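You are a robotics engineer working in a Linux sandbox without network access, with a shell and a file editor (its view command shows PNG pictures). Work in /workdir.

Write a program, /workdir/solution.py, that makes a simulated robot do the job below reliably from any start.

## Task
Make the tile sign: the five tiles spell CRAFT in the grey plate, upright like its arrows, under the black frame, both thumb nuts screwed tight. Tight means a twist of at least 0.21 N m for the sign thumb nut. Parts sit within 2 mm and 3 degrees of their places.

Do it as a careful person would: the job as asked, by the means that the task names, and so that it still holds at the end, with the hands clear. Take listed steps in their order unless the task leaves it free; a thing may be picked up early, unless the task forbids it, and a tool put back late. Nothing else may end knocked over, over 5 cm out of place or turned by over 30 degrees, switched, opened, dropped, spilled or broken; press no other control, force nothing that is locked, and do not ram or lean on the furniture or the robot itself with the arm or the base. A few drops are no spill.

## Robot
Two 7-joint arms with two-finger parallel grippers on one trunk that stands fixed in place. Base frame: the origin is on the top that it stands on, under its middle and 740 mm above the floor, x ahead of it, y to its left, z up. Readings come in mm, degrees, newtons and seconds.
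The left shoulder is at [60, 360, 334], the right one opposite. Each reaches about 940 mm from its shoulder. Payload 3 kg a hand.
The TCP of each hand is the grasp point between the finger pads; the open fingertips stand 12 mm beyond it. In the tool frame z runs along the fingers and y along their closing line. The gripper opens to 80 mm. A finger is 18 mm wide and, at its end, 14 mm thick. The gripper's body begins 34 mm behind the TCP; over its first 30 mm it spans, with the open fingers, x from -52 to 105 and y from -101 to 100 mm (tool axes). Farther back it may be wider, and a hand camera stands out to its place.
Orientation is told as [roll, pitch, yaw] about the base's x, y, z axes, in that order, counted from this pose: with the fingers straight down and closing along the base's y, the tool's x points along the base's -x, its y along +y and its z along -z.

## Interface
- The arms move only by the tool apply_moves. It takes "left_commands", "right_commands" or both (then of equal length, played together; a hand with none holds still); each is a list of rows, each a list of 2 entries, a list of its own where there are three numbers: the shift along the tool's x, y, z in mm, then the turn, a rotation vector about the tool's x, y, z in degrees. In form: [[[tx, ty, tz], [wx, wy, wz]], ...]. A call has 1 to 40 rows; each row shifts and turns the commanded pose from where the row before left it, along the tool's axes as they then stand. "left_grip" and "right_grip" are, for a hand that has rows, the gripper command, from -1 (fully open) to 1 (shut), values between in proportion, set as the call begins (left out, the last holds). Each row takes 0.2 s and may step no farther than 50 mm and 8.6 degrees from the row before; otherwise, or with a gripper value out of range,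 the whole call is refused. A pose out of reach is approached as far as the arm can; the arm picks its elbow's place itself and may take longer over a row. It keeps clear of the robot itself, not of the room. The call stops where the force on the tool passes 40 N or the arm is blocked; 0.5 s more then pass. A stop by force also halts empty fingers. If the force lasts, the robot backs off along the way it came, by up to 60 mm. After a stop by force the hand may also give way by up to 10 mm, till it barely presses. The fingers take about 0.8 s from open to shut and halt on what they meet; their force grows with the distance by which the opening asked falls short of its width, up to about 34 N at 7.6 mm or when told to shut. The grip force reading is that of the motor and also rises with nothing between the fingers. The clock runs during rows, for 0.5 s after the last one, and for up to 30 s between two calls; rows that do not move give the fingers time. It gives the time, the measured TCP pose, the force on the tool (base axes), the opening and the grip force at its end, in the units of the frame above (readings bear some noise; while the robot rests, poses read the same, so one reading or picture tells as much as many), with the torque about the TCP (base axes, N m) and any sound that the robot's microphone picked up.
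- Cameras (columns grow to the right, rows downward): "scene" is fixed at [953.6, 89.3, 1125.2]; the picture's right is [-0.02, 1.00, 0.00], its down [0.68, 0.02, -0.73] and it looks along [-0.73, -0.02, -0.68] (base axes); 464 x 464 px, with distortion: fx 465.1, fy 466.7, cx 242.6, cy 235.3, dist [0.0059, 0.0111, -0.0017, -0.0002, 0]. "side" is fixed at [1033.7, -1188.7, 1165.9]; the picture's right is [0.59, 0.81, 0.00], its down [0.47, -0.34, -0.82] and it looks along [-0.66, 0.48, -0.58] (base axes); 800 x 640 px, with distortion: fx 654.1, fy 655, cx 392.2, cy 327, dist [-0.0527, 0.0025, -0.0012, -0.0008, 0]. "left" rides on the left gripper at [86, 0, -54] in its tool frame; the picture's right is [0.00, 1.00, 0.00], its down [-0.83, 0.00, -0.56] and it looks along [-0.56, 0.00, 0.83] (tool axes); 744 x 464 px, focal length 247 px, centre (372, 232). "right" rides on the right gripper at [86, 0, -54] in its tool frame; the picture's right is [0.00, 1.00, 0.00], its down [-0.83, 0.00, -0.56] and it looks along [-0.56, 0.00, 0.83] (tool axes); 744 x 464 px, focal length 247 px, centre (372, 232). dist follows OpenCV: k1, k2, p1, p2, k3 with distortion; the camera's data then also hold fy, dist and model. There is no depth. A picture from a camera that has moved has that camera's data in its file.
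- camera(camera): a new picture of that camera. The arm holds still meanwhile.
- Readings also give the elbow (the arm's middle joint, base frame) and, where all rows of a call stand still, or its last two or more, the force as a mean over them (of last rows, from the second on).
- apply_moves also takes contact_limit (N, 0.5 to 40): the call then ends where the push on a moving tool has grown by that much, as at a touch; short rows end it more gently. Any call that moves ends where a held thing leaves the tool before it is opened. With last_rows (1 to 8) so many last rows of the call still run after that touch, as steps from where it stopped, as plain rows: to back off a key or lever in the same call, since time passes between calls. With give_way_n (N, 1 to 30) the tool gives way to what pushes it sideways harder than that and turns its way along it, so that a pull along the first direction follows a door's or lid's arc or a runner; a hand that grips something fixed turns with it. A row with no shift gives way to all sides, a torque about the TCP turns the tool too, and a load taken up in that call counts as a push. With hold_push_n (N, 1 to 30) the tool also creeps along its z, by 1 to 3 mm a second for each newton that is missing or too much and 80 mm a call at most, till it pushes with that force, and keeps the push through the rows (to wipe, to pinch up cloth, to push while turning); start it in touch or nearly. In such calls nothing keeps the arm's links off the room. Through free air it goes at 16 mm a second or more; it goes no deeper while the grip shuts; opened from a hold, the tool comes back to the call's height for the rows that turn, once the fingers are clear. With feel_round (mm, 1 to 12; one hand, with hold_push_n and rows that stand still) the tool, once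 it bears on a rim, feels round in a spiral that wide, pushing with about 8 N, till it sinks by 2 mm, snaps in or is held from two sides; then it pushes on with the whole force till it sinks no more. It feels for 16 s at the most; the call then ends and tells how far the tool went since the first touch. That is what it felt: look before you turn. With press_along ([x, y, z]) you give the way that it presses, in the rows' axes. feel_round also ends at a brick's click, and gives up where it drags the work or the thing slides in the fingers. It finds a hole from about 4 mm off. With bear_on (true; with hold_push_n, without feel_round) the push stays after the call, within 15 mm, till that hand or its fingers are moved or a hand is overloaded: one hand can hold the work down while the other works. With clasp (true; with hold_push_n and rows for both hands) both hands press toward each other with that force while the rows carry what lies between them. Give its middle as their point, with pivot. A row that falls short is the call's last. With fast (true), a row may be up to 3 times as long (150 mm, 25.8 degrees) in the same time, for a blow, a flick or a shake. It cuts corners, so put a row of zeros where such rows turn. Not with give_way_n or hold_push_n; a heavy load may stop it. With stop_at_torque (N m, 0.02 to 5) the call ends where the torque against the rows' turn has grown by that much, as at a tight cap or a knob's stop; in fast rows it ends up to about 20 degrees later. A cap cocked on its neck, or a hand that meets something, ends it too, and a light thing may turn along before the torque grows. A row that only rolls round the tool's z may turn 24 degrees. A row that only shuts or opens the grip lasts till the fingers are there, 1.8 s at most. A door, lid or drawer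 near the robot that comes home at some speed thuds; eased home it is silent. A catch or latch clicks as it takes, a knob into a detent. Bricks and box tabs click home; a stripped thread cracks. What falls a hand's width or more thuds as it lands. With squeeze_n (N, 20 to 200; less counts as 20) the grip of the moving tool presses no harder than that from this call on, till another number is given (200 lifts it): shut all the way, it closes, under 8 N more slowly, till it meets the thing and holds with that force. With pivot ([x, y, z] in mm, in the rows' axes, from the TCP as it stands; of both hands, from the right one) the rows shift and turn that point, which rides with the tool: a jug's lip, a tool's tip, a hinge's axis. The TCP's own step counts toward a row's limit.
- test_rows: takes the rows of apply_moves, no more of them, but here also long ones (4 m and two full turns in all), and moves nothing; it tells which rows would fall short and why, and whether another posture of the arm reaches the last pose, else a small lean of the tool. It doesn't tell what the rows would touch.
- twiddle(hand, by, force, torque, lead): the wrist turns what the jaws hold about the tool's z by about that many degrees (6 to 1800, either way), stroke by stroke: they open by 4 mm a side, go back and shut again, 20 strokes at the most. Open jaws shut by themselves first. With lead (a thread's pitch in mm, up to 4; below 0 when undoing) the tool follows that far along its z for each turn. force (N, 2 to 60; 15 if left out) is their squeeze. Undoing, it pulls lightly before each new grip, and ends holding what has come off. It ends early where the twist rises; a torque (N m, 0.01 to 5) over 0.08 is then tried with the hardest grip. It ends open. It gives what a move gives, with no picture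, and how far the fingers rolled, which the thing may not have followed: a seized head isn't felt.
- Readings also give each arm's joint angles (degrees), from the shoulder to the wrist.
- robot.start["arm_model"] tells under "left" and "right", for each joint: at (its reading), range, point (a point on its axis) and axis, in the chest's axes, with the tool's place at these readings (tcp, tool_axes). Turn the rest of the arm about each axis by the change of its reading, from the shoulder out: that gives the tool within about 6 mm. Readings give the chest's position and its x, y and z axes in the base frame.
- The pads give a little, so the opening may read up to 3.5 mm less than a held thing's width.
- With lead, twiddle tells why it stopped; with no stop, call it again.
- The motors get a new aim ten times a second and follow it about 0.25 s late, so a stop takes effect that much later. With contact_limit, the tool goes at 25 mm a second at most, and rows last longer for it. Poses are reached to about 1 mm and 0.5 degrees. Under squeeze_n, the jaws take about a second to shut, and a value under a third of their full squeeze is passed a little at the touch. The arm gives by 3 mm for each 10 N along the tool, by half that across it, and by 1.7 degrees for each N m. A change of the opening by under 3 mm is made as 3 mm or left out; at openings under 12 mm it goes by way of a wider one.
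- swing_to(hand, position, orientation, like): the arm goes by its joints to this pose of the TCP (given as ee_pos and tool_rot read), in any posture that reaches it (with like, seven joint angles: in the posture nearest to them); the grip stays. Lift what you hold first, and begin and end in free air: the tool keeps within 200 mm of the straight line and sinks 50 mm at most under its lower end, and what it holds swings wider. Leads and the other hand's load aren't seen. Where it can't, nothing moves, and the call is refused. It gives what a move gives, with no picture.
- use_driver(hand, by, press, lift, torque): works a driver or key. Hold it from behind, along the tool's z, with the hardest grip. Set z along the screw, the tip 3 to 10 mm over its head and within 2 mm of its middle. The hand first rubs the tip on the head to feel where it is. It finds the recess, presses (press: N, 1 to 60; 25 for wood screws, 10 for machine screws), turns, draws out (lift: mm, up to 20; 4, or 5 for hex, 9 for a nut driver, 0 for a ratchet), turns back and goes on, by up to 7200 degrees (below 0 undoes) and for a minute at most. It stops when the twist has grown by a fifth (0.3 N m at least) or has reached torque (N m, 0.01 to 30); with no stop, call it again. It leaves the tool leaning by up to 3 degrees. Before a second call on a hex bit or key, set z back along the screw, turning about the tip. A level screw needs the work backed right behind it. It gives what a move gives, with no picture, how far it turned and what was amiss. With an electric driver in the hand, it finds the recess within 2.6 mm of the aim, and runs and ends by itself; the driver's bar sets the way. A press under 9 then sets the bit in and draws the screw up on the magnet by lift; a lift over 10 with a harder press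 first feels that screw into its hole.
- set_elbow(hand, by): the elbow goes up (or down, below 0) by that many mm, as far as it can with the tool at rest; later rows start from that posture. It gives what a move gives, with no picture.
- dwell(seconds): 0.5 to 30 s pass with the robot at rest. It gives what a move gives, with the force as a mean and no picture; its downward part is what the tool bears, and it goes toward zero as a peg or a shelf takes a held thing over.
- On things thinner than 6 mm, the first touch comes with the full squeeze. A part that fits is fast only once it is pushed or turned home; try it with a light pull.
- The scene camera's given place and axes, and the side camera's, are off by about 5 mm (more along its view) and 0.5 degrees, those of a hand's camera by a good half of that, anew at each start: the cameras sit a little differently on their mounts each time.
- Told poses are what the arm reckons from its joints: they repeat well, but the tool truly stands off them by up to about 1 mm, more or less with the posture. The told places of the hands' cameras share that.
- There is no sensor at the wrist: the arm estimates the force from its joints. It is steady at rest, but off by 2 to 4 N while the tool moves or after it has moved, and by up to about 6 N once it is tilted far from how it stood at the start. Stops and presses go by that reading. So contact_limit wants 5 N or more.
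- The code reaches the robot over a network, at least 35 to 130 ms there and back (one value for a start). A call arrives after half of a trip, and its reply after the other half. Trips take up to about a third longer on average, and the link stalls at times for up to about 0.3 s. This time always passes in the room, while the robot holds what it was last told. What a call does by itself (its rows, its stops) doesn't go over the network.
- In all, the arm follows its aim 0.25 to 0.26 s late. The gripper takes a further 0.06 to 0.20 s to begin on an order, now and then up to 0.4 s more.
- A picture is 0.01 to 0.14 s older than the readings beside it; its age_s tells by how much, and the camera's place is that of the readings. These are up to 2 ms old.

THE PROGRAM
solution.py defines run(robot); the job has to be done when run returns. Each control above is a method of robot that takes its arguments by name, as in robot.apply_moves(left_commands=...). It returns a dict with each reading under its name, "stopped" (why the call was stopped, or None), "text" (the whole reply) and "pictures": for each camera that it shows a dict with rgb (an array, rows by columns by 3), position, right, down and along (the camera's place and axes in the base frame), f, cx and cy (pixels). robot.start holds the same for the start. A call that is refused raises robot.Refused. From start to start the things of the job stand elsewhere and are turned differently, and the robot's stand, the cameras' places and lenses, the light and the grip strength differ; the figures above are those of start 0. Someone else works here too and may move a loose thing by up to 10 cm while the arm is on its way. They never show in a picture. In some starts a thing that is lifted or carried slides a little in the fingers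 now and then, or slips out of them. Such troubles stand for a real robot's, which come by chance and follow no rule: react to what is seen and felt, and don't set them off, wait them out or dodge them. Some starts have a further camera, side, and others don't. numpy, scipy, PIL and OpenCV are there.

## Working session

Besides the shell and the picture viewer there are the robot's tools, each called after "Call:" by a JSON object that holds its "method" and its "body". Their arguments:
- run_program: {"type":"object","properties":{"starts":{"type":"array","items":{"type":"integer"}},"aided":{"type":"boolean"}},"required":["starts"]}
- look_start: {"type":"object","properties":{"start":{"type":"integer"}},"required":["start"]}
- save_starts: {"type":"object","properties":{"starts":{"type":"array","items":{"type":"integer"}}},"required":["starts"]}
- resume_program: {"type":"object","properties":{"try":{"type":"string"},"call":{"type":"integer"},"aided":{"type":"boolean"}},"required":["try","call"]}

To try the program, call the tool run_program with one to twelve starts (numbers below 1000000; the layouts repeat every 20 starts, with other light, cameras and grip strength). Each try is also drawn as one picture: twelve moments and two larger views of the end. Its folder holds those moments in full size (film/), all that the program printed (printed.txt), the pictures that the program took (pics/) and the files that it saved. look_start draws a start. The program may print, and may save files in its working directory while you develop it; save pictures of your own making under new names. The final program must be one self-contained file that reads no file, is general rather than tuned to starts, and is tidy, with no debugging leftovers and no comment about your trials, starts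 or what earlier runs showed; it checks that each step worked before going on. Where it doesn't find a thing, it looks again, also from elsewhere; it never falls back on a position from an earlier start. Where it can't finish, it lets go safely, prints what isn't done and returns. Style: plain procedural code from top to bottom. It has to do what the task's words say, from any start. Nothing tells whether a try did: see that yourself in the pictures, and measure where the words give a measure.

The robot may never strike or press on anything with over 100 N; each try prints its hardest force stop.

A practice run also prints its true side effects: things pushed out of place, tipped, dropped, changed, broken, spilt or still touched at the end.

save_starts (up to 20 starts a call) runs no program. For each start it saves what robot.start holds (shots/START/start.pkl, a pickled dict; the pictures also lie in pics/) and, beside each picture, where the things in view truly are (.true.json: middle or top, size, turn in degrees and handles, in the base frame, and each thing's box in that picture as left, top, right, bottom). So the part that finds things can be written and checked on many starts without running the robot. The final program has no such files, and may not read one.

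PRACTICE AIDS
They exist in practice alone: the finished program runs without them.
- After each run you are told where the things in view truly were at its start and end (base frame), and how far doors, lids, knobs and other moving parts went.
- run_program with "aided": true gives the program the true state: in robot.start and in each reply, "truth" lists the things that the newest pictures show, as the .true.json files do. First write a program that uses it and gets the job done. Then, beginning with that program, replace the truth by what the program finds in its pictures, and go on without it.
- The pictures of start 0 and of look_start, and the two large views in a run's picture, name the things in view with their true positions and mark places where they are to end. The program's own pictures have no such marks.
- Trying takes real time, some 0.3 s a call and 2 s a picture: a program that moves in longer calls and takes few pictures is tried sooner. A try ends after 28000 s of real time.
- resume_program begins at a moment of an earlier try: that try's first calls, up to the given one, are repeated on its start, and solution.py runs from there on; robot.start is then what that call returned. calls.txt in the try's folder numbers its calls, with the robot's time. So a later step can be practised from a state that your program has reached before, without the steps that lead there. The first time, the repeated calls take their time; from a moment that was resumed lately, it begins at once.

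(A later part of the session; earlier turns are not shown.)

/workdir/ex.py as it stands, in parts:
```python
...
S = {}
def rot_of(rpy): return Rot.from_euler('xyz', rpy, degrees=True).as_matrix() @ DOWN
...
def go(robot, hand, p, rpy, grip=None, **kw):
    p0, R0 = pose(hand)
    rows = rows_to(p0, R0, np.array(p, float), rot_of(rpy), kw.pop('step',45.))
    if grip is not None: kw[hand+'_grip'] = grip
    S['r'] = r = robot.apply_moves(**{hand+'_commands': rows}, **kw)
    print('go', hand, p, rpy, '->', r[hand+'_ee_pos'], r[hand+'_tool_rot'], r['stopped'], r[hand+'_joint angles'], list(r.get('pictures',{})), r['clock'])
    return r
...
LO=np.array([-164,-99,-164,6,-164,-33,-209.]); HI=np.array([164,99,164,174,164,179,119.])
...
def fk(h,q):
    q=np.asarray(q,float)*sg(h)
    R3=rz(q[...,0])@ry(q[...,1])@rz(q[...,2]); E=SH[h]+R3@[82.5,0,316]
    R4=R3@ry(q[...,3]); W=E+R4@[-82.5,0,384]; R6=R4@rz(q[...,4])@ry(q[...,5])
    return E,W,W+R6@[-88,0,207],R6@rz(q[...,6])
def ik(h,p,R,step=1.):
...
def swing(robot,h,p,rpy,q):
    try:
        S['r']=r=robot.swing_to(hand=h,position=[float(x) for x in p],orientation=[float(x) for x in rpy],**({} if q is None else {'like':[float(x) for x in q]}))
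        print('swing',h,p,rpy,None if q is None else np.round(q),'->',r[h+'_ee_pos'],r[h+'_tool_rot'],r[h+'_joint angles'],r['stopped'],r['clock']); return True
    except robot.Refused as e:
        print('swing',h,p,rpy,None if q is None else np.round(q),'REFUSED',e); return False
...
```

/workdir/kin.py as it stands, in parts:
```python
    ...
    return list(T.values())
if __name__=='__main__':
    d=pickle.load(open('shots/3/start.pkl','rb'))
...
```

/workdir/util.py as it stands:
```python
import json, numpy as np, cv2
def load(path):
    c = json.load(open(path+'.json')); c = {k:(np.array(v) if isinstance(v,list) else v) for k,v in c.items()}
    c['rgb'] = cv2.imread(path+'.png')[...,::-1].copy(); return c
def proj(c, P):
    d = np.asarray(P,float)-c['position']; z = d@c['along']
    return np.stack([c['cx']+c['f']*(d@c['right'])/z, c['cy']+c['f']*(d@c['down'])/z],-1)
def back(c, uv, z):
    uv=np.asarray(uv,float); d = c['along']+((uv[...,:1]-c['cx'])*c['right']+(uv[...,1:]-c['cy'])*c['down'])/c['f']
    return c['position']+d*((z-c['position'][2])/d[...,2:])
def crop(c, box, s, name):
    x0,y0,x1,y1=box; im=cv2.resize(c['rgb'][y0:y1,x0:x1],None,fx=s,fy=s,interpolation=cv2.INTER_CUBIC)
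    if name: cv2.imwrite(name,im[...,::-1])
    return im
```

```bash
cd /workdir; cp ex.py solution.py; cat >> solution.py <<'EOF'
def pick_q(h,p,R):
    q=ik(h,np.array(p,float),R)
    if not len(q): return None
    m=np.minimum(q-LO,HI-q).min(1)
    return q[np.argmax(np.minimum(m,8)+0.1*fk(h,q)[0][:,2]-0.02*np.abs(q[:,0])-0.02*np.abs(q[:,2])-0.03*np.abs(q[:,4]))]
def see(robot,h,p,yaw,name):
    p=np.array(p,float); hi=np.array([p[0],p[1],max(p[2],110)])
    q=pick_q(h,hi,rot_of([0,0,yaw]))
    if q is None: print('noik',name); return
    if not swing(robot,h,hi,[0,0,yaw],q): return
    if p[2]<110: go(robot,h,p,[0,0,yaw])
    r=robot.camera(camera=h); S['n']=S.get('n',0)+1
    pickle.dump((r['pictures'][h],{k:v for k,v in S['r'].items() if k!='pictures'},r.get('truth')),open(f"{name}_{S['n']:02d}.pkl",'wb'))
    if p[2]<110: go(robot,h,hi,[0,0,yaw])
def run(robot):
    S['r'] = robot.start
    T={}
    for t in robot.start['truth']: T.setdefault(t['name'],[]).append(t)
    for h,o in (('left','right'),('right','left')):
        s=1 if h=='left' else -1
        swing(robot,o,[430,-s*420,540],[0,0,0],[0,-20,0,110,0,90,0])
        for p,y in (([350,s*150,300],0),([450,s*300,300],180),([400,s*150,300],s*90),([450,s*200,300],-s*90)): see(robot,h,p,y,'over'+h)
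        for name,ts in T.items():
            for t in ts:
                c=np.array(t['centre']); short=name.split()[0] if 'tile' in name else name.split()[-1]
                if short in ('plate','frame'):
                    u=np.array([np.cos(np.radians(t['yaw'])),np.sin(np.radians(t['yaw'])),0])
                    for d,dy,z in ((0,90,110),(0,-90,110),(0,0,60),(0,180,60),(140,0,60),(-140,180,60),(120,90,60),(-120,-90,60)):
                        p=c+d*u; see(robot,h,[p[0],p[1],z],t['yaw']+dy,short+h)
                elif 'board' not in name and 'page' not in name and c[1]*s>0:
                    for dy in (0,90,180): see(robot,h,[c[0],c[1],60],t['yaw']+dy if short!='nut' else dy,short+h)
EOF
```

```text
(no output)
```

Call:
{"method": "run_program", "body": {"starts": [9,8], "aided": true}}

```text
start 9: the program ran to its end; ended at 372 s after 214 calls; force stops 0; side effects: none; picture: runs/006_start9/film.png
truly, at the start (base frame, mm): sign plate middle [399.0, 38.0, 19.0], turned 87.0 degrees; purple letter tile middle [271.0, -271.0, 20.0], turned 116.0 degrees; green letter tile middle [310.0, -352.0, 20.0], turned -154.0 degrees; yellow letter tile middle [352.0, -231.0, 20.0], turned 116.0 degrees; red letter tile middle [288.0, 308.0, 20.0], turned -10.0 degrees; blue letter tile middle [303.0, 397.0, 20.0], turned 80.0 degrees; sign frame middle [274.0, 44.0, 23.0], turned 89.0 degrees; sign thumb nut middle [369.0, -381.0, 12.0], turned -143.0 degrees; sign thumb nut middle [351.0, 325.0, 16.0], turned 61.0 degrees; right tile board middle [339.0, 345.0, 8.0], turned 80.0 degrees
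truly, at the end (base frame, mm): sign plate middle [399.0, 38.0, 19.0], turned 87.0 degrees; purple letter tile middle [271.0, -271.0, 20.0], turned 116.0 degrees; green letter tile middle [310.0, -352.0, 20.0], turned -154.0 degrees; yellow letter tile middle [352.0, -231.0, 20.0], turned 116.0 degrees; red letter tile middle [288.0, 308.0, 20.0], turned -10.0 degrees; blue letter tile middle [303.0, 397.0, 20.0], turned 80.0 degrees; sign frame middle [274.0, 44.0, 23.0], turned 89.0 degrees; sign thumb nut middle [369.0, -381.0, 12.0], turned -143.0 degrees; sign thumb nut middle [351.0, 325.0, 16.0], turned 61.0 degrees; left tile board middle [331.0, -291.0, 8.0], turned 116.0 degrees; first print browser page middle [287.0, 742.0, 553.0], turned to -44.0 degrees (shut -55.0, open 55.0); second print browser page middle [304.0, 807.0, 553.0], turned to -36.0 degrees (shut -55.0, open 55.0); frame rest board middle [274.0, 44.0, 10.0], turned 89.0 degrees
truly, parts that move: first print browser page turns from -55 (shut) to 55 (open) degrees: -44 at the start, -44 to -44 on the way, -44 at the end; second print browser page turns from -55 (shut) to 55 (open) degrees: -36 at the start, -36 to -36 on the way, -36 at the end
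160.5, -76.7, 53.4, -167.7] [] 345.2
swing right [276.09428877 163.98172342 110.        ] [0, 0, 179.0] [  67.   23.    1.  124.   -1.   33. -111.] -> [276.0, 164.1, 110.1] [0.1, -0.1, 178.8] [65.1, 23.0, 2.4, 123.7, -1.5, 33.4, -110.2] None 348.7
go right [276.09428877 163.98172342  60.        ] [0, 0, 179.0] -> [276.1, 164.0, 59.6] [-0.2, 0.1, 179.3] None [64.8, 29.5, 2.6, 123.0, -2.8, 27.4, -109.8] [] 349.8
go right [276.09428877 163.98172342 110.        ] [0, 0, 179.0] -> [275.8, 163.7, 110.4] [0.2, -0.2, 178.8] None [63.8, 23.0, 3.7, 123.7, -2.4, 33.7, -109.6] [] 350.8
swing right [271.90571123 -75.98172342 110.        ] [0, 0, -1.0] [ 51.  -3.   2. 164.   0.  19.  54.] -> [271.7, -75.8, 109.9] [0.1, -0.2, -0.9] [55.7, -3.2, -2.5, 164.6, -0.7, 18.4, 54.8] None 355.4
go right [271.90571123 -75.98172342  60.        ] [0, 0, -1.0] -> [271.6, -76.3, 59.7] [-0.2, 0.1, -0.8] None [55.2, 8.5, -1.6, 163.0, 1.1, 8.8, 53.4] [] 356.4
go right [271.90571123 -75.98172342 110.        ] [0, 0, -1.0] -> [272.4, -76.2, 110.6] [-0.2, 0.0, -1.3] None [55.3, -3.3, -2.2, 164.3, -0.7, 19.1, 55.1] [] 357.4
swing right [ 369. -381.  110.] [0, 0, 0] [ -4. -10.   0. 172.   0.  17.  -4.] -> [369.0, -381.2, 109.6] [0.0, -0.1, 0.0] [-2.7, -9.5, -1.4, 172.3, -0.9, 17.0, -3.2] None 359.8
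go right [ 369. -381.   60.] [0, 0, 0] -> [368.9, -380.6, 60.6] [-0.1, -0.1, 0.0] None [-2.7, 4.3, -1.2, 170.7, -0.3, 4.9, -3.6] [] 360.7
go right [ 369. -381.  110.] [0, 0, 0] -> [368.7, -381.1, 109.9] [0.2, 0.3, -0.1] None [-2.5, -9.5, -1.7, 172.2, -0.4, 17.6, -3.7] [] 361.8
swing right [ 369. -381.  110.] [0, 0, 90] [ -4. -10.   0. 172.   0.  17. -94.] -> [368.7, -380.8, 109.8] [0.0, -0.1, 90.1] [-3.8, -9.5, -0.1, 172.3, 0.4, 17.2, -94.3] None 364.6
go right [ 369. -381.   60.] [0, 0, 90] -> [369.6, -381.0, 59.8] [0.0, -0.1, 90.0] None [-3.6, 4.6, 0.0, 170.5, 1.4, 4.9, -94.9] [] 365.6
go right [ 369. -381.  110.] [0, 0, 90] -> [368.0, -381.1, 110.8] [0.0, 0.3, 89.9] None [-4.0, -9.9, 0.0, 172.5, -0.8, 17.5, -93.1] [] 366.6
swing right [ 369. -381.  110.] [0, 0, 180] [  -4.  -10.    0.  172.    0.   17. -184.] -> [368.4, -380.7, 110.2] [-0.1, 0.2, 179.7] [-2.1, -9.6, -2.1, 172.5, -0.8, 16.9, -183.2] None 369.5
go right [ 369. -381.   60.] [0, 0, 180] -> [369.0, -381.4, 59.3] [0.2, -0.2, -179.7] None [-2.0, 4.7, -1.9, 170.5, -0.5, 5.0, -183.8] [] 370.4
go right [ 369. -381.  110.] [0, 0, 180] -> [369.1, -381.1, 111.3] [0.2, -0.1, -179.7] None [-1.9, -9.8, -2.5, 172.2, -2.1, 17.6, -182.7] [] 371.5

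start 8: the program ran to its end; ended at 362 s after 214 calls; force stops 0; side effects: none; picture: runs/006_start8/film.png
truly, at the start (base frame, mm): sign plate middle [251.0, -74.0, 19.0], turned -96.0 degrees; purple letter tile middle [392.0, 194.0, 20.0], turned -81.0 degrees; green letter tile middle [378.0, 283.0, 20.0], turned 9.0 degrees; yellow letter tile middle [303.0, 180.0, 20.0], turned -81.0 degrees; red letter tile middle [365.0, -341.0, 20.0], turned 179.0 degrees; blue letter tile middle [363.0, -431.0, 20.0], turned -91.0 degrees; sign frame middle [408.0, -77.0, 23.0], turned -83.0 degrees; sign thumb nut middle [281.0, 295.0, 16.0], turned 49.0 degrees; sign thumb nut middle [291.0, -377.0, 16.0], turned 41.0 degrees; frame rest board middle [408.0, -77.0, 10.0], turned -83.0 degrees; right tile board middle [319.0, -385.0, 8.0], turned -91.0 degrees; left tile board middle [340.0, 231.0, 8.0], turned -81.0 degrees; first print browser page middle [363.0, -792.0, 553.0], turned to -44.0 degrees (shut -55.0, open 55.0)
truly, at the end (base frame, mm): sign plate middle [251.0, -74.0, 19.0], turned -96.0 degrees; purple letter tile middle [392.0, 194.0, 20.0], turned -81.0 degrees; green letter tile middle [378.0, 283.0, 20.0], turned 9.0 degrees; yellow letter tile middle [303.0, 180.0, 20.0], turned -81.0 degrees; red letter tile middle [365.0, -341.0, 20.0], turned 179.0 degrees; blue letter tile middle [363.0, -431.0, 20.0], turned -91.0 degrees; sign frame middle [408.0, -77.0, 23.0], turned -83.0 degrees; sign thumb nut middle [281.0, 295.0, 16.0], turned 49.0 degrees; sign thumb nut middle [291.0, -377.0, 16.0], turned 41.0 degrees; right tile board middle [319.0, -385.0, 8.0], turned -91.0 degrees; frame rest board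 middle [408.0, -77.0, 10.0], turned -83.0 degrees
truly, parts that move: first print browser page turns from -55 (shut) to 55 (open) degrees: -44 at the start, -44 to -44 on the way, -44 at the end; second print browser page turns from -55 (shut) to 55 (open) degrees: -36 at the start, -36 to -36 on the way, -36 at the end
432121 -196.1055382   110.        ] [0, 0, 7.0] [ 16.   2.   8. 157.  -1.  21.  18.] -> [422.7, -197.1, 110.1] [0.2, -0.1, 6.9] [19.7, 2.4, 4.4, 156.8, -0.2, 20.7, 17.4] None 331.8
go right [ 422.62432121 -196.1055382    60.        ] [0, 0, 7.0] -> [422.5, -195.2, 59.4] [-0.1, 0.1, 7.0] None [17.4, 12.6, 5.7, 155.3, -5.9, 12.4, 21.7] [] 332.8
go right [ 422.62432121 -196.1055382   110.        ] [0, 0, 7.0] -> [422.3, -195.9, 110.1] [0.0, 0.0, 7.0] None [15.7, 2.4, 8.4, 156.7, -1.0, 21.0, 18.1] [] 333.8
swing right [393.37567879  42.1055382  110.        ] [0, 0, -173.0] [  49.   17.    2.  133.   -1.   29. -136.] -> [393.1, 42.1, 109.7] [0.2, -0.1, -172.9] [48.7, 17.6, 1.6, 133.0, -1.1, 29.7, -135.9] None 338.1
go right [393.37567879  42.1055382   60.        ] [0, 0, -173.0] -> [394.1, 42.4, 60.6] [-0.3, 0.0, -173.0] None [47.9, 24.6, 2.1, 132.0, -1.7, 23.2, -135.6] [] 339.1
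go right [393.37567879  42.1055382  110.        ] [0, 0, -173.0] -> [392.5, 42.1, 110.2] [0.1, 0.0, -172.9] None [47.3, 17.4, 3.0, 133.1, -2.1, 29.6, -135.1] [] 340.1
swing right [ 291. -377.  110.] [0, 0, 0] [ -71.    9.   74.  156.  156.  -23. -154.] -> [290.9, -377.3, 110.2] [-0.3, -0.2, -0.2] [-72.2, 9.6, 76.5, 156.9, 154.3, -22.7, -151.8] None 344.5
go right [ 291. -377.   60.] [0, 0, 0] -> [291.4, -375.6, 59.7] [0.3, 0.2, 0.2] None [-39.0, 15.6, 48.9, 159.8, 130.7, -15.1, -123.1] [] 345.6
go right [ 291. -377.  110.] [0, 0, 0] -> [290.2, -378.0, 109.8] [0.0, 0.0, 0.3] None [-70.9, 9.3, 74.3, 156.6, 156.1, -22.7, -154.9] [] 346.6
swing right [ 291. -377.  110.] [0, 0, 90] [  63.   10.  -75.  157. -155.  -23.   55.] -> [291.0, -377.0, 110.0] [-0.3, -0.2, 89.8] [64.2, 9.9, -77.1, 156.9, -153.8, -22.7, 53.1] None 354.6
go right [ 291. -377.   60.] [0, 0, 90] -> [290.0, -377.4, 59.9] [0.4, 0.3, 90.1] None [31.2, 15.7, -49.1, 159.7, -131.1, -15.2, 25.2] [] 355.5
go right [ 291. -377.  110.] [0, 0, 90] -> [292.0, -376.9, 110.4] [-0.2, -0.2, 89.9] None [64.1, 10.2, -77.3, 156.8, -153.0, -23.0, 52.1] [] 356.5
swing right [ 291. -377.  110.] [0, 0, 180] [  63.   10.  -75.  157. -155.  -23.  -35.] -> [291.2, -376.5, 110.0] [0.0, 0.0, -179.8] [60.6, 8.8, -72.0, 156.2, -157.7, -22.6, -32.2] None 359.4
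go right [ 291. -377.   60.] [0, 0, 180] -> [290.8, -377.5, 60.1] [0.1, -0.1, 179.8] None [28.0, 15.0, -45.7, 159.2, -133.5, -14.7, -62.1] [] 360.4
go right [ 291. -377.  110.] [0, 0, 180] -> [291.3, -377.2, 110.0] [-0.1, 0.1, -180.0] None [60.8, 8.8, -72.7, 156.3, -157.2, -22.5, -32.9] [] 361.6
```

```bash
cd /workdir; ls runs/006_start9 | tr '\n' ' '; grep -h -i 'refus\|noik' runs/006_*/printed.txt | cut -c1-200; cat > sheet.py <<'EOF'
import sys,pickle,cv2,numpy as np,os
def sheet(files,out,cols=3,s=0.8,box=None):
    ims=[]
    for f in files:
        im=pickle.load(open(f,'rb'))[0]['rgb'] if f.endswith('pkl') else cv2.imread(f)[...,::-1]
        if box: im=im[box[1]:box[3],box[0]:box[2]]
        im=cv2.resize(im,None,fx=s,fy=s,interpolation=cv2.INTER_CUBIC if s>1 else cv2.INTER_AREA)
        cv2.putText(im,os.path.basename(f)[:-4],(5,18),0,0.6,(255,255,0),2); ims.append(im)
    while len(ims)%cols: ims.append(ims[0]*0)
    cv2.imwrite(out,np.vstack([np.hstack(ims[i:i+cols]) for i in range(0,len(ims),cols)])[...,::-1])
EOF
python3 -c "
from sheet import *
import glob
g=lambda p:sorted(glob.glob(p))
sheet([g('runs/006_start9/'+c+'*')[0] for c in ('red','yellow','green','blue','purple')]+g('runs/006_start9/nut*')+g('runs/006_start8/nut*')[:1],'v/a.png',4,2,(260,150,480,320))
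sheet(g('runs/006_start9/over*')+g('runs/006_start8/overl*'),'v/b.png',3,0.7)
"
```

```text
blueleft_16.pkl blueleft_17.pkl blueleft_18.pkl calls.txt film film.png frameleft_19.pkl frameleft_20.pkl frameleft_21.pkl frameleft_22.pkl frameleft_23.pkl frameleft_24.pkl frameleft_25.pkl frameleft_26.pkl frameright_51.pkl frameright_52.pkl frameright_53.pkl frameright_54.pkl frameright_55.pkl frameright_56.pkl frameright_57.pkl frameright_58.pkl greenright_45.pkl greenright_46.pkl greenright_47.pkl nutleft_27.pkl nutleft_28.pkl nutleft_29.pkl nutright_59.pkl nutright_60.pkl nutright_61.pkl overleft_01.pkl overleft_02.pkl overleft_03.pkl overleft_04.pkl overright_30.pkl overright_31.pkl overright_32.pkl overright_33.pkl pics plateleft_05.pkl plateleft_06.pkl plateleft_07.pkl plateleft_08.pkl plateleft_09.pkl plateleft_10.pkl plateleft_11.pkl plateleft_12.pkl plateright_34.pkl plateright_35.pkl plateright_36.pkl plateright_37.pkl plateright_38.pkl plateright_39.pkl plateright_40.pkl plateright_41.pkl printed.txt purpleright_42.pkl purpleright_43.pkl purpleright_44.pkl redleft_13.pkl redleft_14.pkl redleft_15.pkl solution.py yellowright_48.pkl yellowright_49.pkl yellowright_50.pkl 
```

View /workdir/v/a.png

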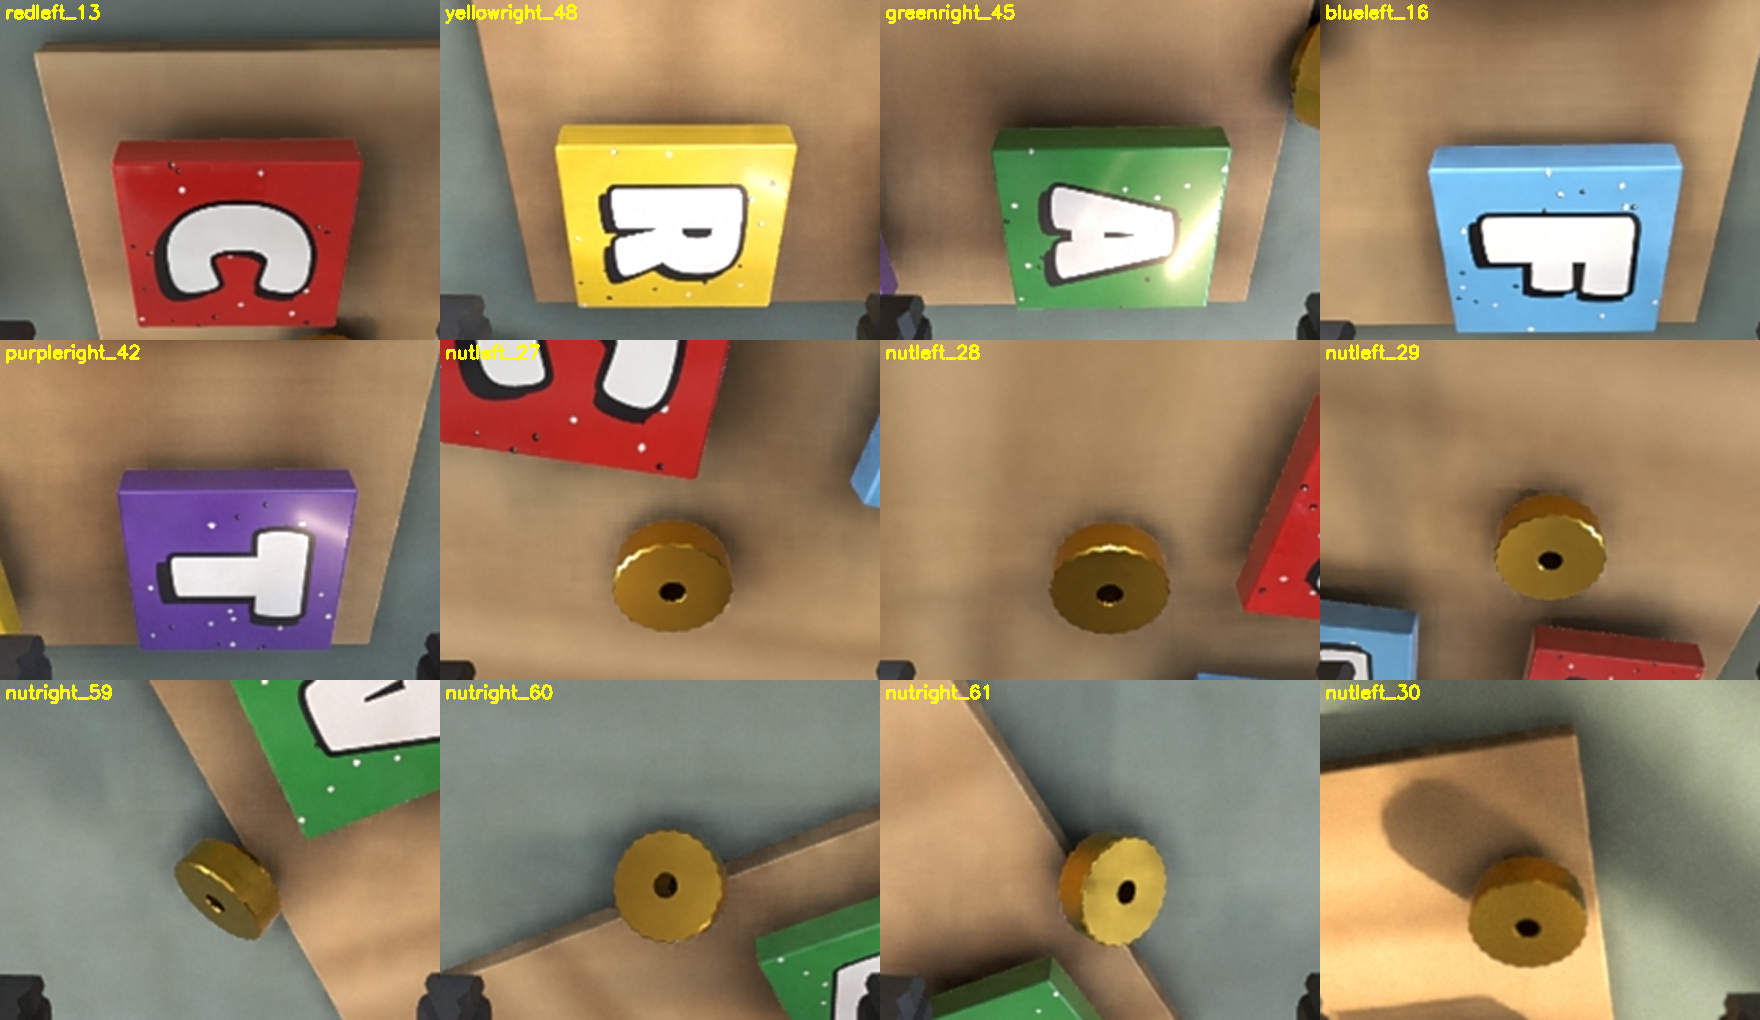

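View /workdir/v/b.png

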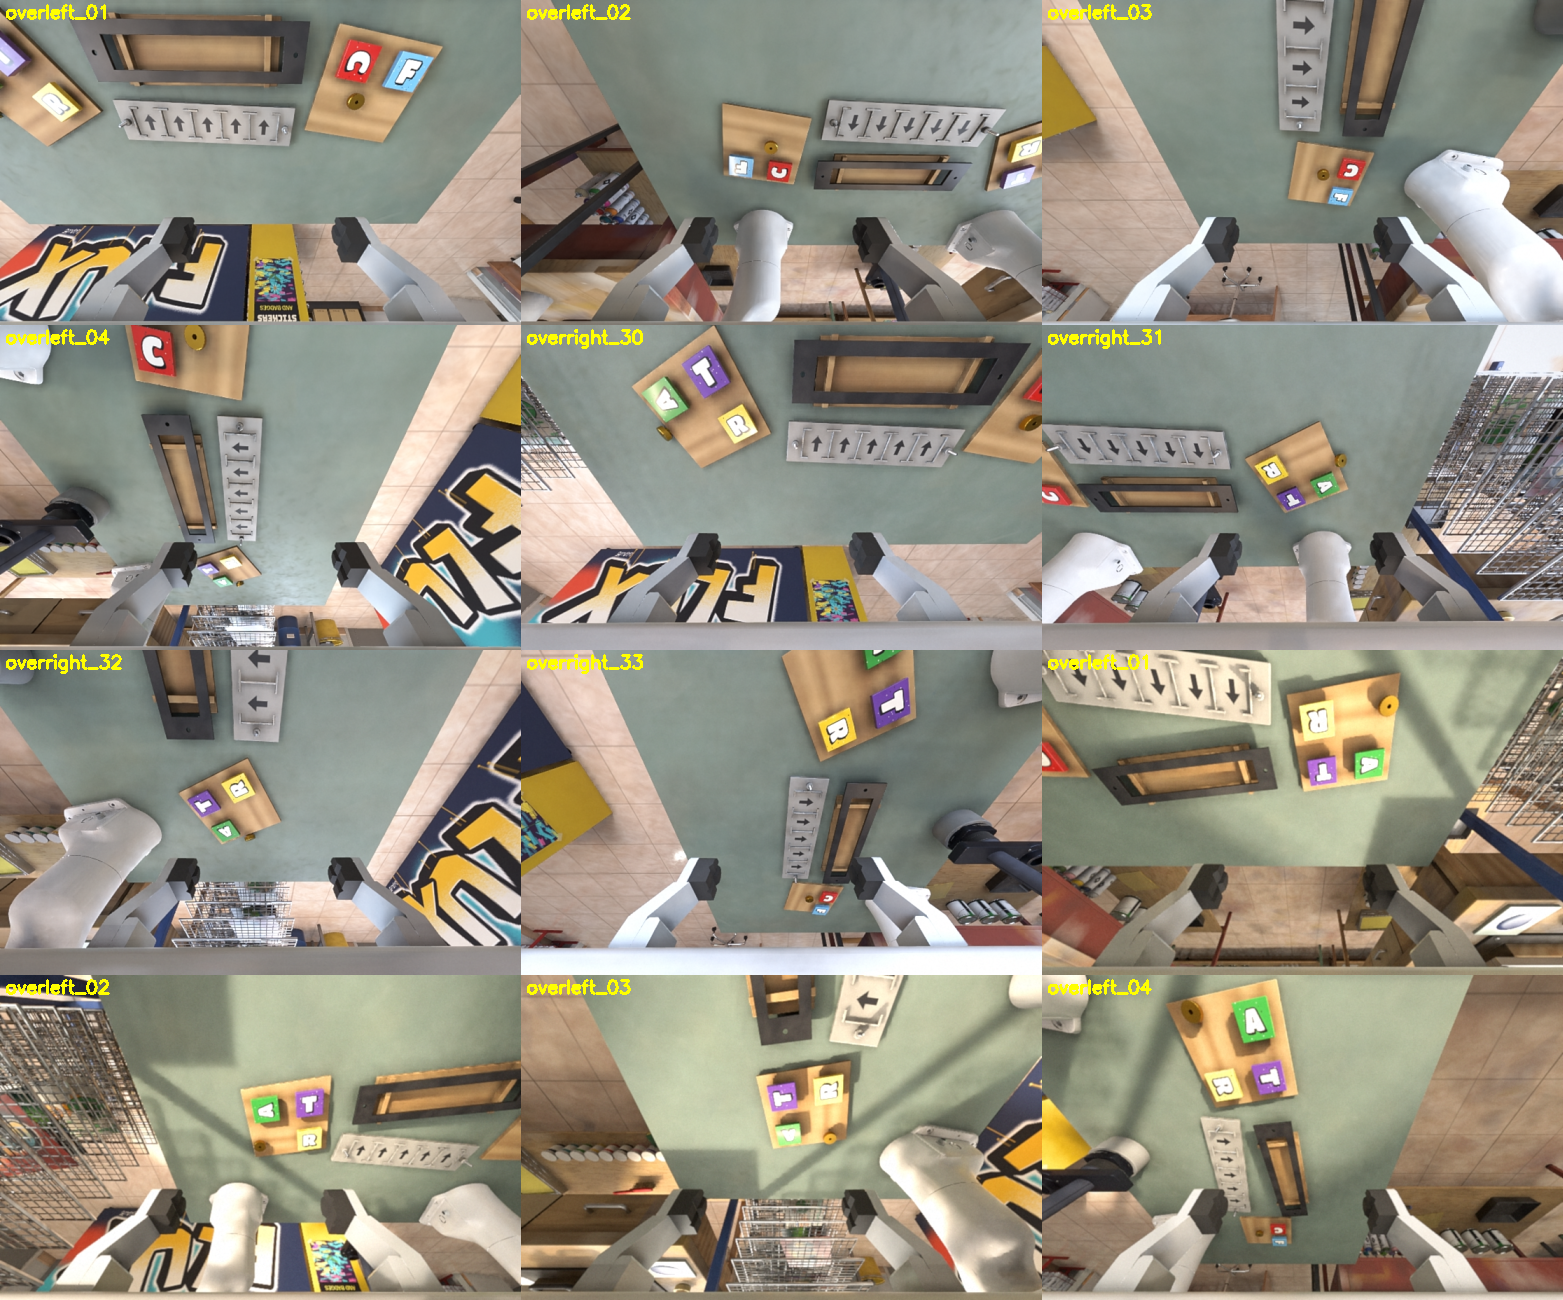

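```bash
cd /workdir; cat >> util.py <<'EOF'
import pickle, glob
def pk(f): return pickle.load(open(f,'rb'))
def rect(c, centre, yaw, z, w, h, s):
    u,v=np.meshgrid((np.arange(int(w*s))+.5)/s-w/2, h/2-(np.arange(int(h*s))+.5)/s)
    a=np.radians(yaw); P=np.stack([centre[0]+u*np.cos(a)-v*np.sin(a),centre[1]+u*np.sin(a)+v*np.cos(a),z+0*u],-1)
    m=(proj(c,P)-0.5).astype(np.float32)
    return cv2.remap(c['rgb'],m[...,0],m[...,1],cv2.INTER_CUBIC)
def grid(im,w,h,s,step=10):
    for x in range(-int(w/2/step)*step,int(w/2)+1,step):
        X=int((x+w/2)*s); cv2.line(im,(X,0),(X,8),(255,255,0),1); 
        if x%(2*step)==0: cv2.putText(im,str(x),(X-10,20),0,0.4,(255,255,0),1)
    for y in range(-int(h/2/step)*step,int(h/2)+1,step):
        Y=int((h/2-y)*s); cv2.line(im,(0,Y),(8,Y),(255,255,0),1); cv2.putText(im,str(y),(10,Y+4),0,0.4,(255,255,0),1)
    return im
EOF
python3 -c "
from util import *
ims=[grid(rect(pk(f'runs/006_start9/{n}.pkl')[0],c,y,z,380,100,5),380,100,5) for n,c,y,z in (('plateleft_05',(399,38),87,6),('plateleft_06',(399,38),87,6),('frameleft_19',(274,44),89,26),('frameleft_20',(274,44),89,26))]
cv2.imwrite('v/a.png',np.vstack(ims)[...,::-1])
"
```

```text
(no output)
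```

View /workdir/v/a.png

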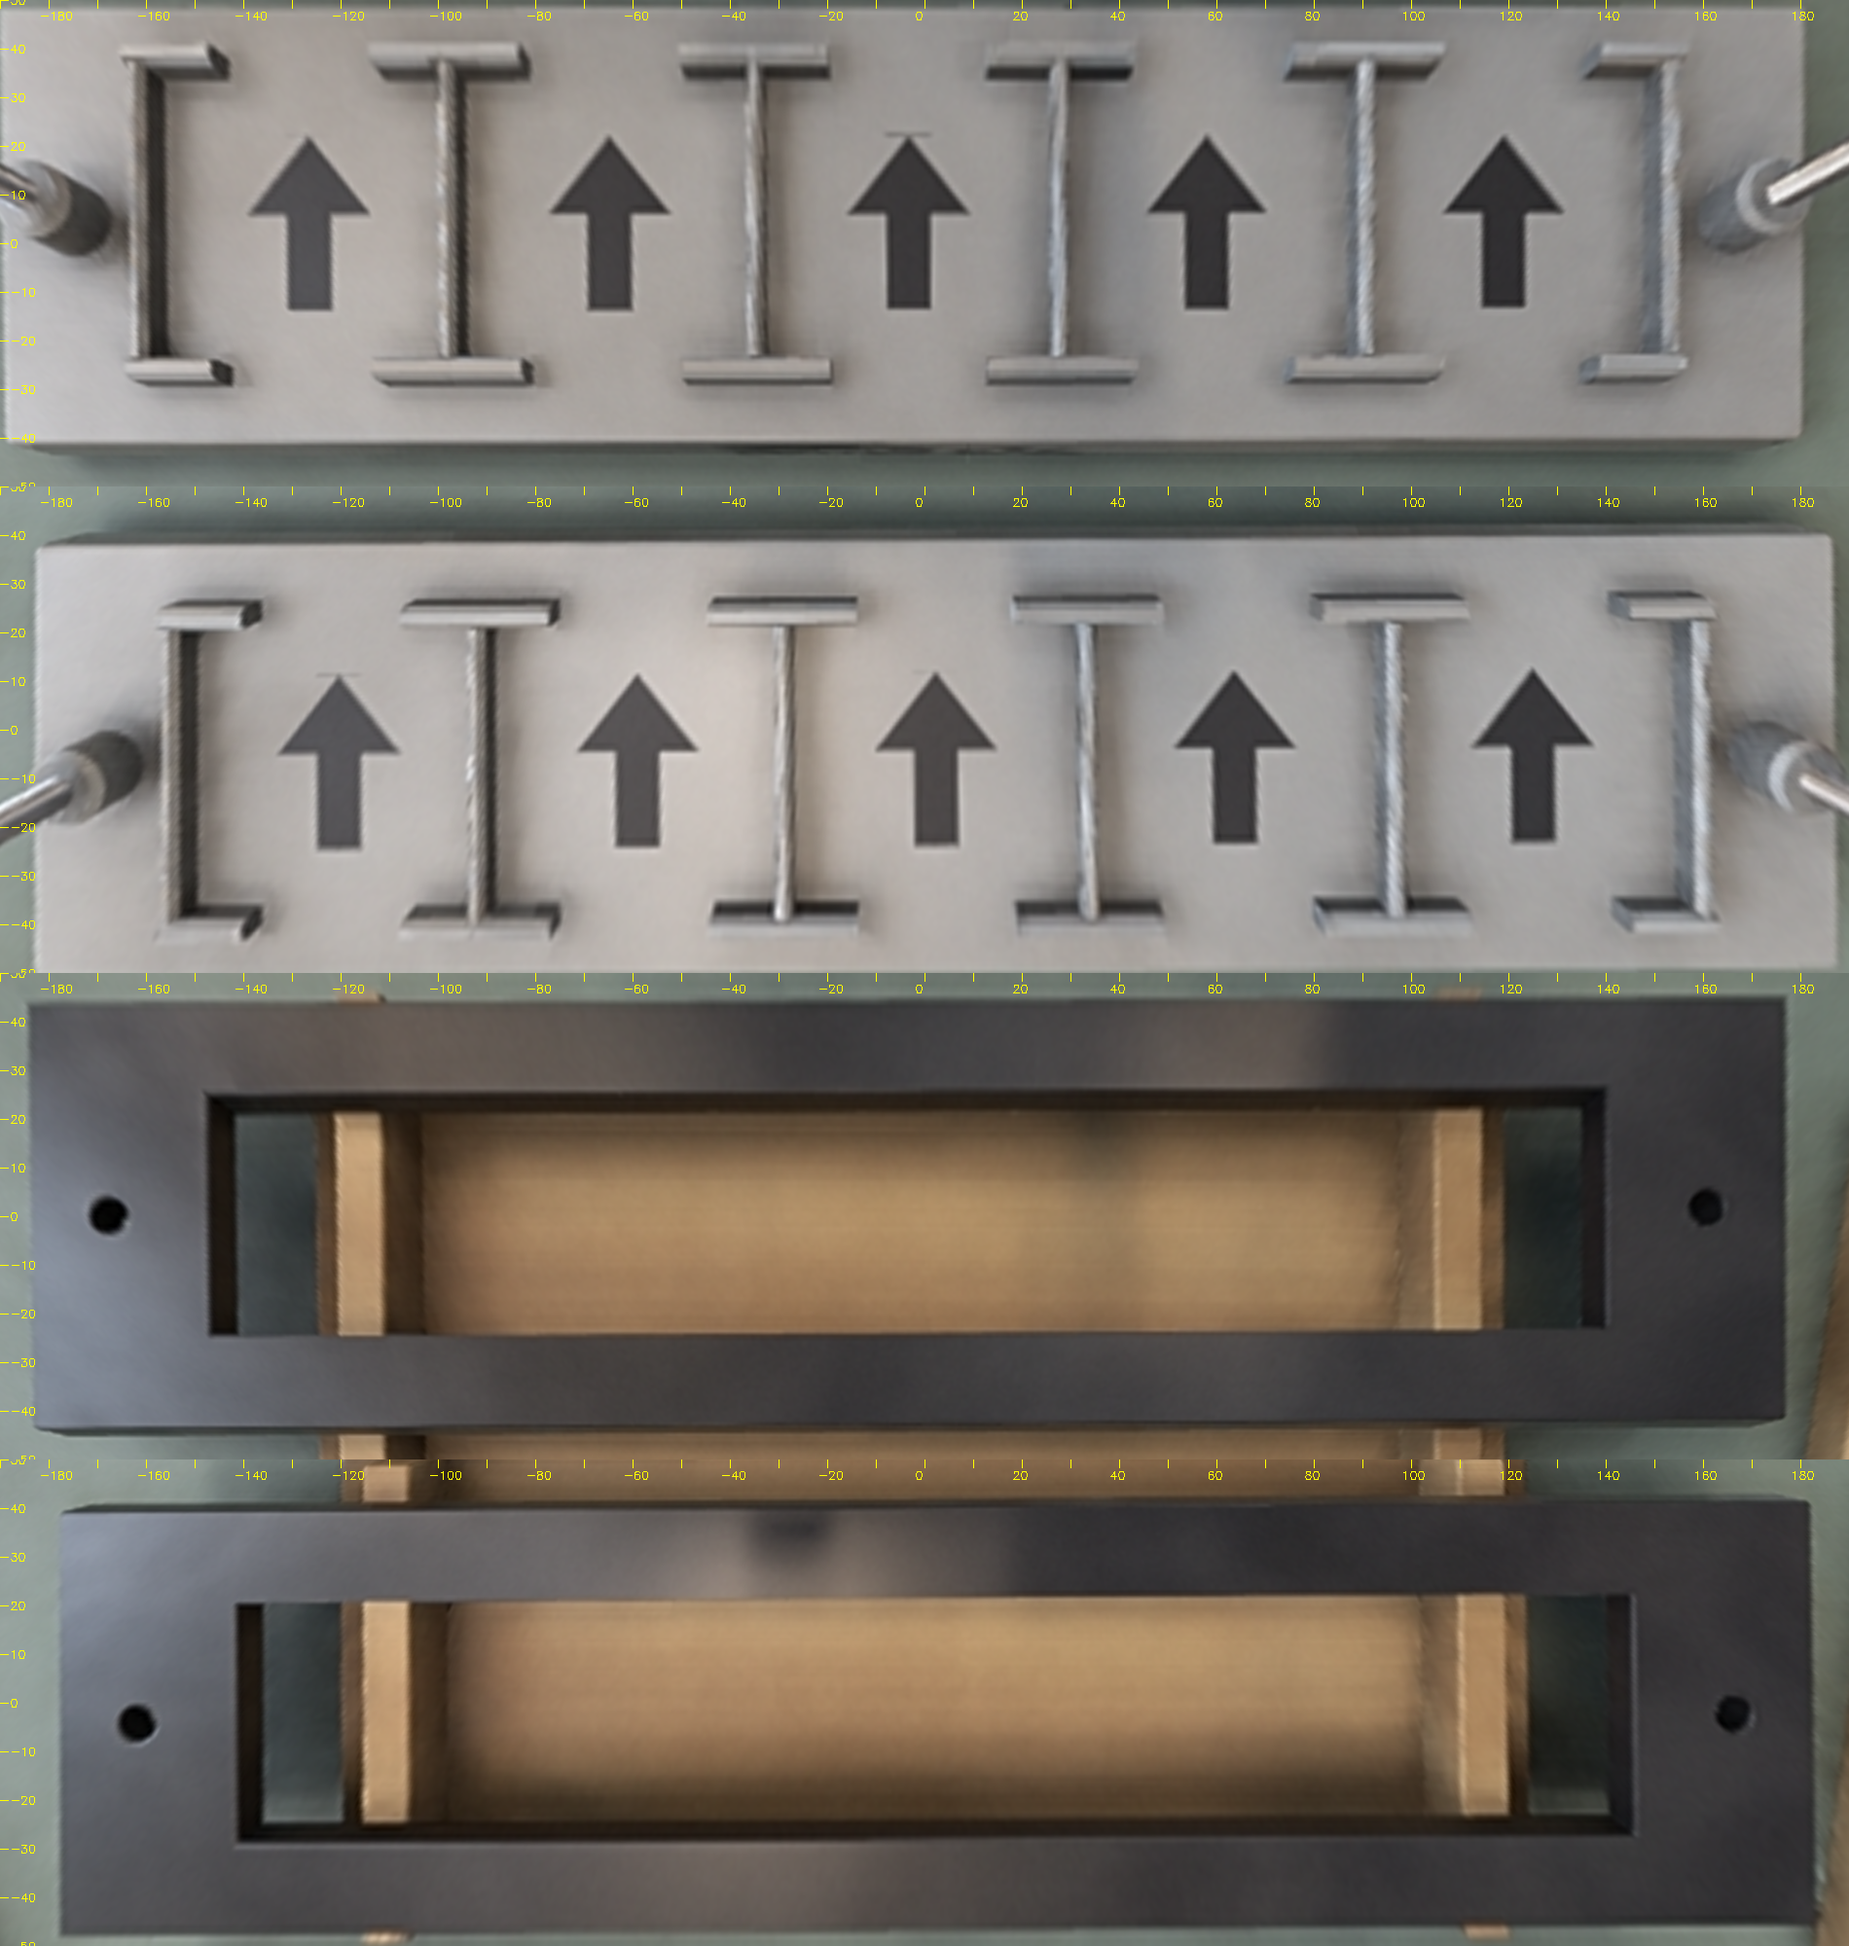

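```bash
cd /workdir; cat > geo.py <<'EOF'
from util import *
from scipy.spatial.transform import Rotation as Rot
from scipy.optimize import least_squares
def view(c):
    R=np.array([c['right'],c['down'],c['along']],float); u,_,vt=np.linalg.svd(R)
    return dict(img=cv2.GaussianBlur(c['rgb'].astype(np.float32),(0,0),0.6),C0=np.array(c['position'],float),R0=u@vt,f=c['f'],c=np.array([c['cx']-.5,c['cy']-.5]),rgb=c['rgb'])
def cam(v,m): return v['C0']+m[:3]@v['R0'], Rot.from_rotvec(m[3:],degrees=True).as_matrix()@v['R0']
def prj(v,m,P):
    C,R=cam(v,m); d=(P-C)@R.T; return v['c']+v['f']*d[:,:2]/d[:,2:]
def poly(pts,z,n):
    pts=np.array(pts,float); P=[];T=[]
    for a,b,k in zip(pts,np.roll(pts,-1,0),n):
        for t in (np.arange(k)+1)/(k+1): P.append([*(a+(b-a)*t),z]); T.append([*((b-a)/np.linalg.norm(b-a)),0])
    return np.array(P),np.array(T)
def edges(v,uv,n,K):
    t=np.arange(-K-1,K+1.01,0.25); tan=n[:,::-1]*[1,-1]; acc=0
    for s in (-1,0,1):
        g=(uv[:,None]+s*tan[:,None]+t[None,:,None]*n[:,None]).astype(np.float32)
        acc=acc+cv2.remap(v['img'],g[...,0],g[...,1],cv2.INTER_CUBIC)
    d=np.linalg.norm(acc[:,4:]-acc[:,:-4],axis=2)/3; tt=t[2:-2]
    i=np.argmax(d[:,2:-2],1)+2; r=np.arange(len(i)); a,b,c=d[r,i-2],d[r,i],d[r,i+2]
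    off=tt[i]+0.5*np.clip((a-c)/(2*(a-2*b+c)-1e-6),-1,1)
    ok=(b>8)&(b>=a)&(b>=c)&(uv[:,0]>8)&(uv[:,0]<736)&(uv[:,1]>8)&(uv[:,1]<400)&~((uv[:,1]>280)&(np.abs(np.abs(uv[:,0]-372)-170)<100))
    return off,ok
def place(P,x):
    return P@Rot.from_euler('z',x[3],degrees=True).as_matrix().T+x[:3]
def plate(g):
    pitch,tip,base,hw,sw,bot,L,W,dz=g
    parts=[poly([[-L,-W],[L,-W],[L,W],[-L,W]],0,[60,16,60,16])]
    for k in range(-2,3): parts.append(poly(np.array([[0,tip],[-hw,base],[-sw,base],[-sw,bot],[sw,bot],[sw,base],[hw,base]])+[k*pitch,0],dz,[4,1,4,2,4,1,4]))
    return np.vstack([p[0] for p in parts]),np.vstack([p[1] for p in parts])
if __name__=='__main__':
  out={}
  for run,x0 in (('006_start9',[399,38,10,87]),('006_start8',[251,-74,10,-96])):
    for h in ('left','right'):
        V=[view(pk(f)[0]) for f in sorted(glob.glob(f'runs/{run}/plate{h}*'))]
        g0=np.array([58.3,17,2,12,4.3,-17,176,42.5,0.1]); x=np.r_[x0,np.zeros(6),g0].astype(float)
        prior=x.copy(); sig=np.r_[5,5,5,5,[4]*3,[.5]*3,[2]*6,0.01,1,0.5]
        for K in (14,10,8,6,4,3,2,1.5,1.5):
            P,T=plate(x[10:]); obs=[]
            for v in V:
                uv=prj(v,x[4:10],place(P,x)); t=prj(v,x[4:10],place(P+T,x))-uv; t/=np.linalg.norm(t,axis=1)[:,None]; n=t[:,::-1]*[1,-1]
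                off,ok=edges(v,uv,n,K); obs.append((ok,uv+off[:,None]*n,n))
            def res(x):
                P=place(plate(x[10:])[0],x)
                return np.concatenate([((prj(v,x[4:10],P)-q)*n).sum(1)[ok] for v,(ok,q,n) in zip(V,obs)]+[(x-prior)/np.where((np.arange(19)>=10)&(K>3),0.003,sig)*0.3])
            s=least_squares(res,x,loss='cauchy',f_scale=K/4,max_nfev=15); x=s.x
        print(run,h,np.round(x,2),'med',np.median(np.abs(s.fun)).round(3))
        out[run,h]=x
        for v,(ok,q,n) in zip(V,obs):
            P=plate(x[10:])[0]
            e=least_squares(lambda y:((prj(v,x[4:10],place(P,y))-q)*n).sum(1)[ok],x[:4],loss='cauchy',f_scale=0.4)
            print('    ',ok.sum(),np.round(e.x-x[:4],2),np.median(np.abs(e.fun)).round(3))
  pickle.dump(out,open('cal0.pkl','wb'))
EOF
time python3 geo.py
```

```text
006_start9 left [ 3.9990e+02  3.7640e+01  1.0890e+01  8.7180e+01 -1.9200e+00 -6.4000e-01
  2.3500e+00 -3.5000e-01  1.9000e-01 -6.0000e-02  5.7970e+01  1.6740e+01
  1.6400e+00  1.1830e+01  4.2700e+00 -1.6920e+01  1.7599e+02  4.2170e+01
  1.0100e+00] med 0.189
     247 [-0.11 -0.44  0.07 -0.15] 0.143
     249 [-0.05 -0.05 -0.05  0.06] 0.124
     167 [0.1  0.   0.09 0.02] 0.103
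     167 [-0.   -0.    0.06  0.01] 0.222
     99 [ 0.    0.18 -0.06  0.01] 0.091
     98 [-0.05  0.18  0.04  0.03] 0.143
     151 [-0.05 -0.03  0.01 -0.06] 0.129
     144 [ 0.07  0.06 -0.17  0.03] 0.11
006_start9 right [ 3.9965e+02  3.7560e+01 -1.5570e+01  8.7200e+01 -2.2000e+00 -1.2180e+01
  1.9310e+01  1.0000e-01 -5.0000e-02 -2.3000e-01  5.7930e+01  1.6720e+01
  1.6600e+00  1.1800e+01  4.2500e+00 -1.6850e+01  1.7546e+02  4.2080e+01
  8.7000e-01] med 0.176
     250 [ 0.01 -0.05  0.09 -0.03] 0.106
     250 [ 0.03 -0.07 -0.02  0.03] 0.109
     188 [0.05 0.13 0.01 0.  ] 0.11
     187 [ 0.03  0.42 -0.06  0.04] 0.179
     99 [ 0.02 -0.05 -0.17  0.  ] 0.125
     99 [ 0.04 -0.06  0.11  0.04] 0.218
     157 [ 0.    0.25  0.3  -0.1 ] 0.136
     155 [-0.22  0.07  0.01  0.04] 0.149
006_start8 left [ 2.5284e+02 -7.4590e+01  3.9830e+01 -9.5630e+01  3.7300e+00  1.6650e+01
 -2.0870e+01 -4.0000e-02 -1.2000e-01  1.4000e-01  5.8020e+01  1.6340e+01
  1.5300e+00  1.1620e+01  4.1300e+00 -1.6990e+01  1.7599e+02  4.2090e+01
  6.6000e-01] med 0.182
     251 [ 0.07 -0.15  0.17  0.03] 0.096
     249 [ 0.04  0.01  0.03 -0.01] 0.111
     169 [-0.02  0.   -0.18  0.03] 0.101
     166 [ 0.04 -0.07 -0.21 -0.02] 0.164
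     98 [-0.06  0.28  0.13  0.01] 0.14
     94 [-0.08  0.3   0.08 -0.01] 0.13
     154 [ 0.07  0.13 -0.15  0.01] 0.114
     154 [ 0.06 -0.09  0.3  -0.08] 0.151
006_start8 right [ 2.5165e+02 -7.4480e+01 -2.1850e+01 -9.5740e+01  3.2000e-01 -1.8890e+01
  2.9960e+01  1.9000e-01  3.0000e-02 -1.2000e-01  5.8000e+01  1.6590e+01
  1.4200e+00  1.1890e+01  4.2900e+00 -1.7110e+01  1.7569e+02  4.2050e+01
  7.8000e-01] med 0.126
     249 [ 0.1   0.01 -0.1   0.02] 0.077
     249 [ 0.12  0.06 -0.    0.01] 0.106
     169 [-0.03 -0.05 -0.02  0.02] 0.083
     170 [ 0.01  0.03 -0.07 -0.05] 0.073
     95 [-0.08  0.03  0.12  0.02] 0.082
     97 [-0.11  0.07  0.06 -0.04] 0.123
     153 [ 0.02  0.11 -0.14  0.08] 0.118
     149 [ 0.   -0.01  0.13 -0.07] 0.112
real	0m10.182s
user	0m19.384s
sys	0m0.168s
```

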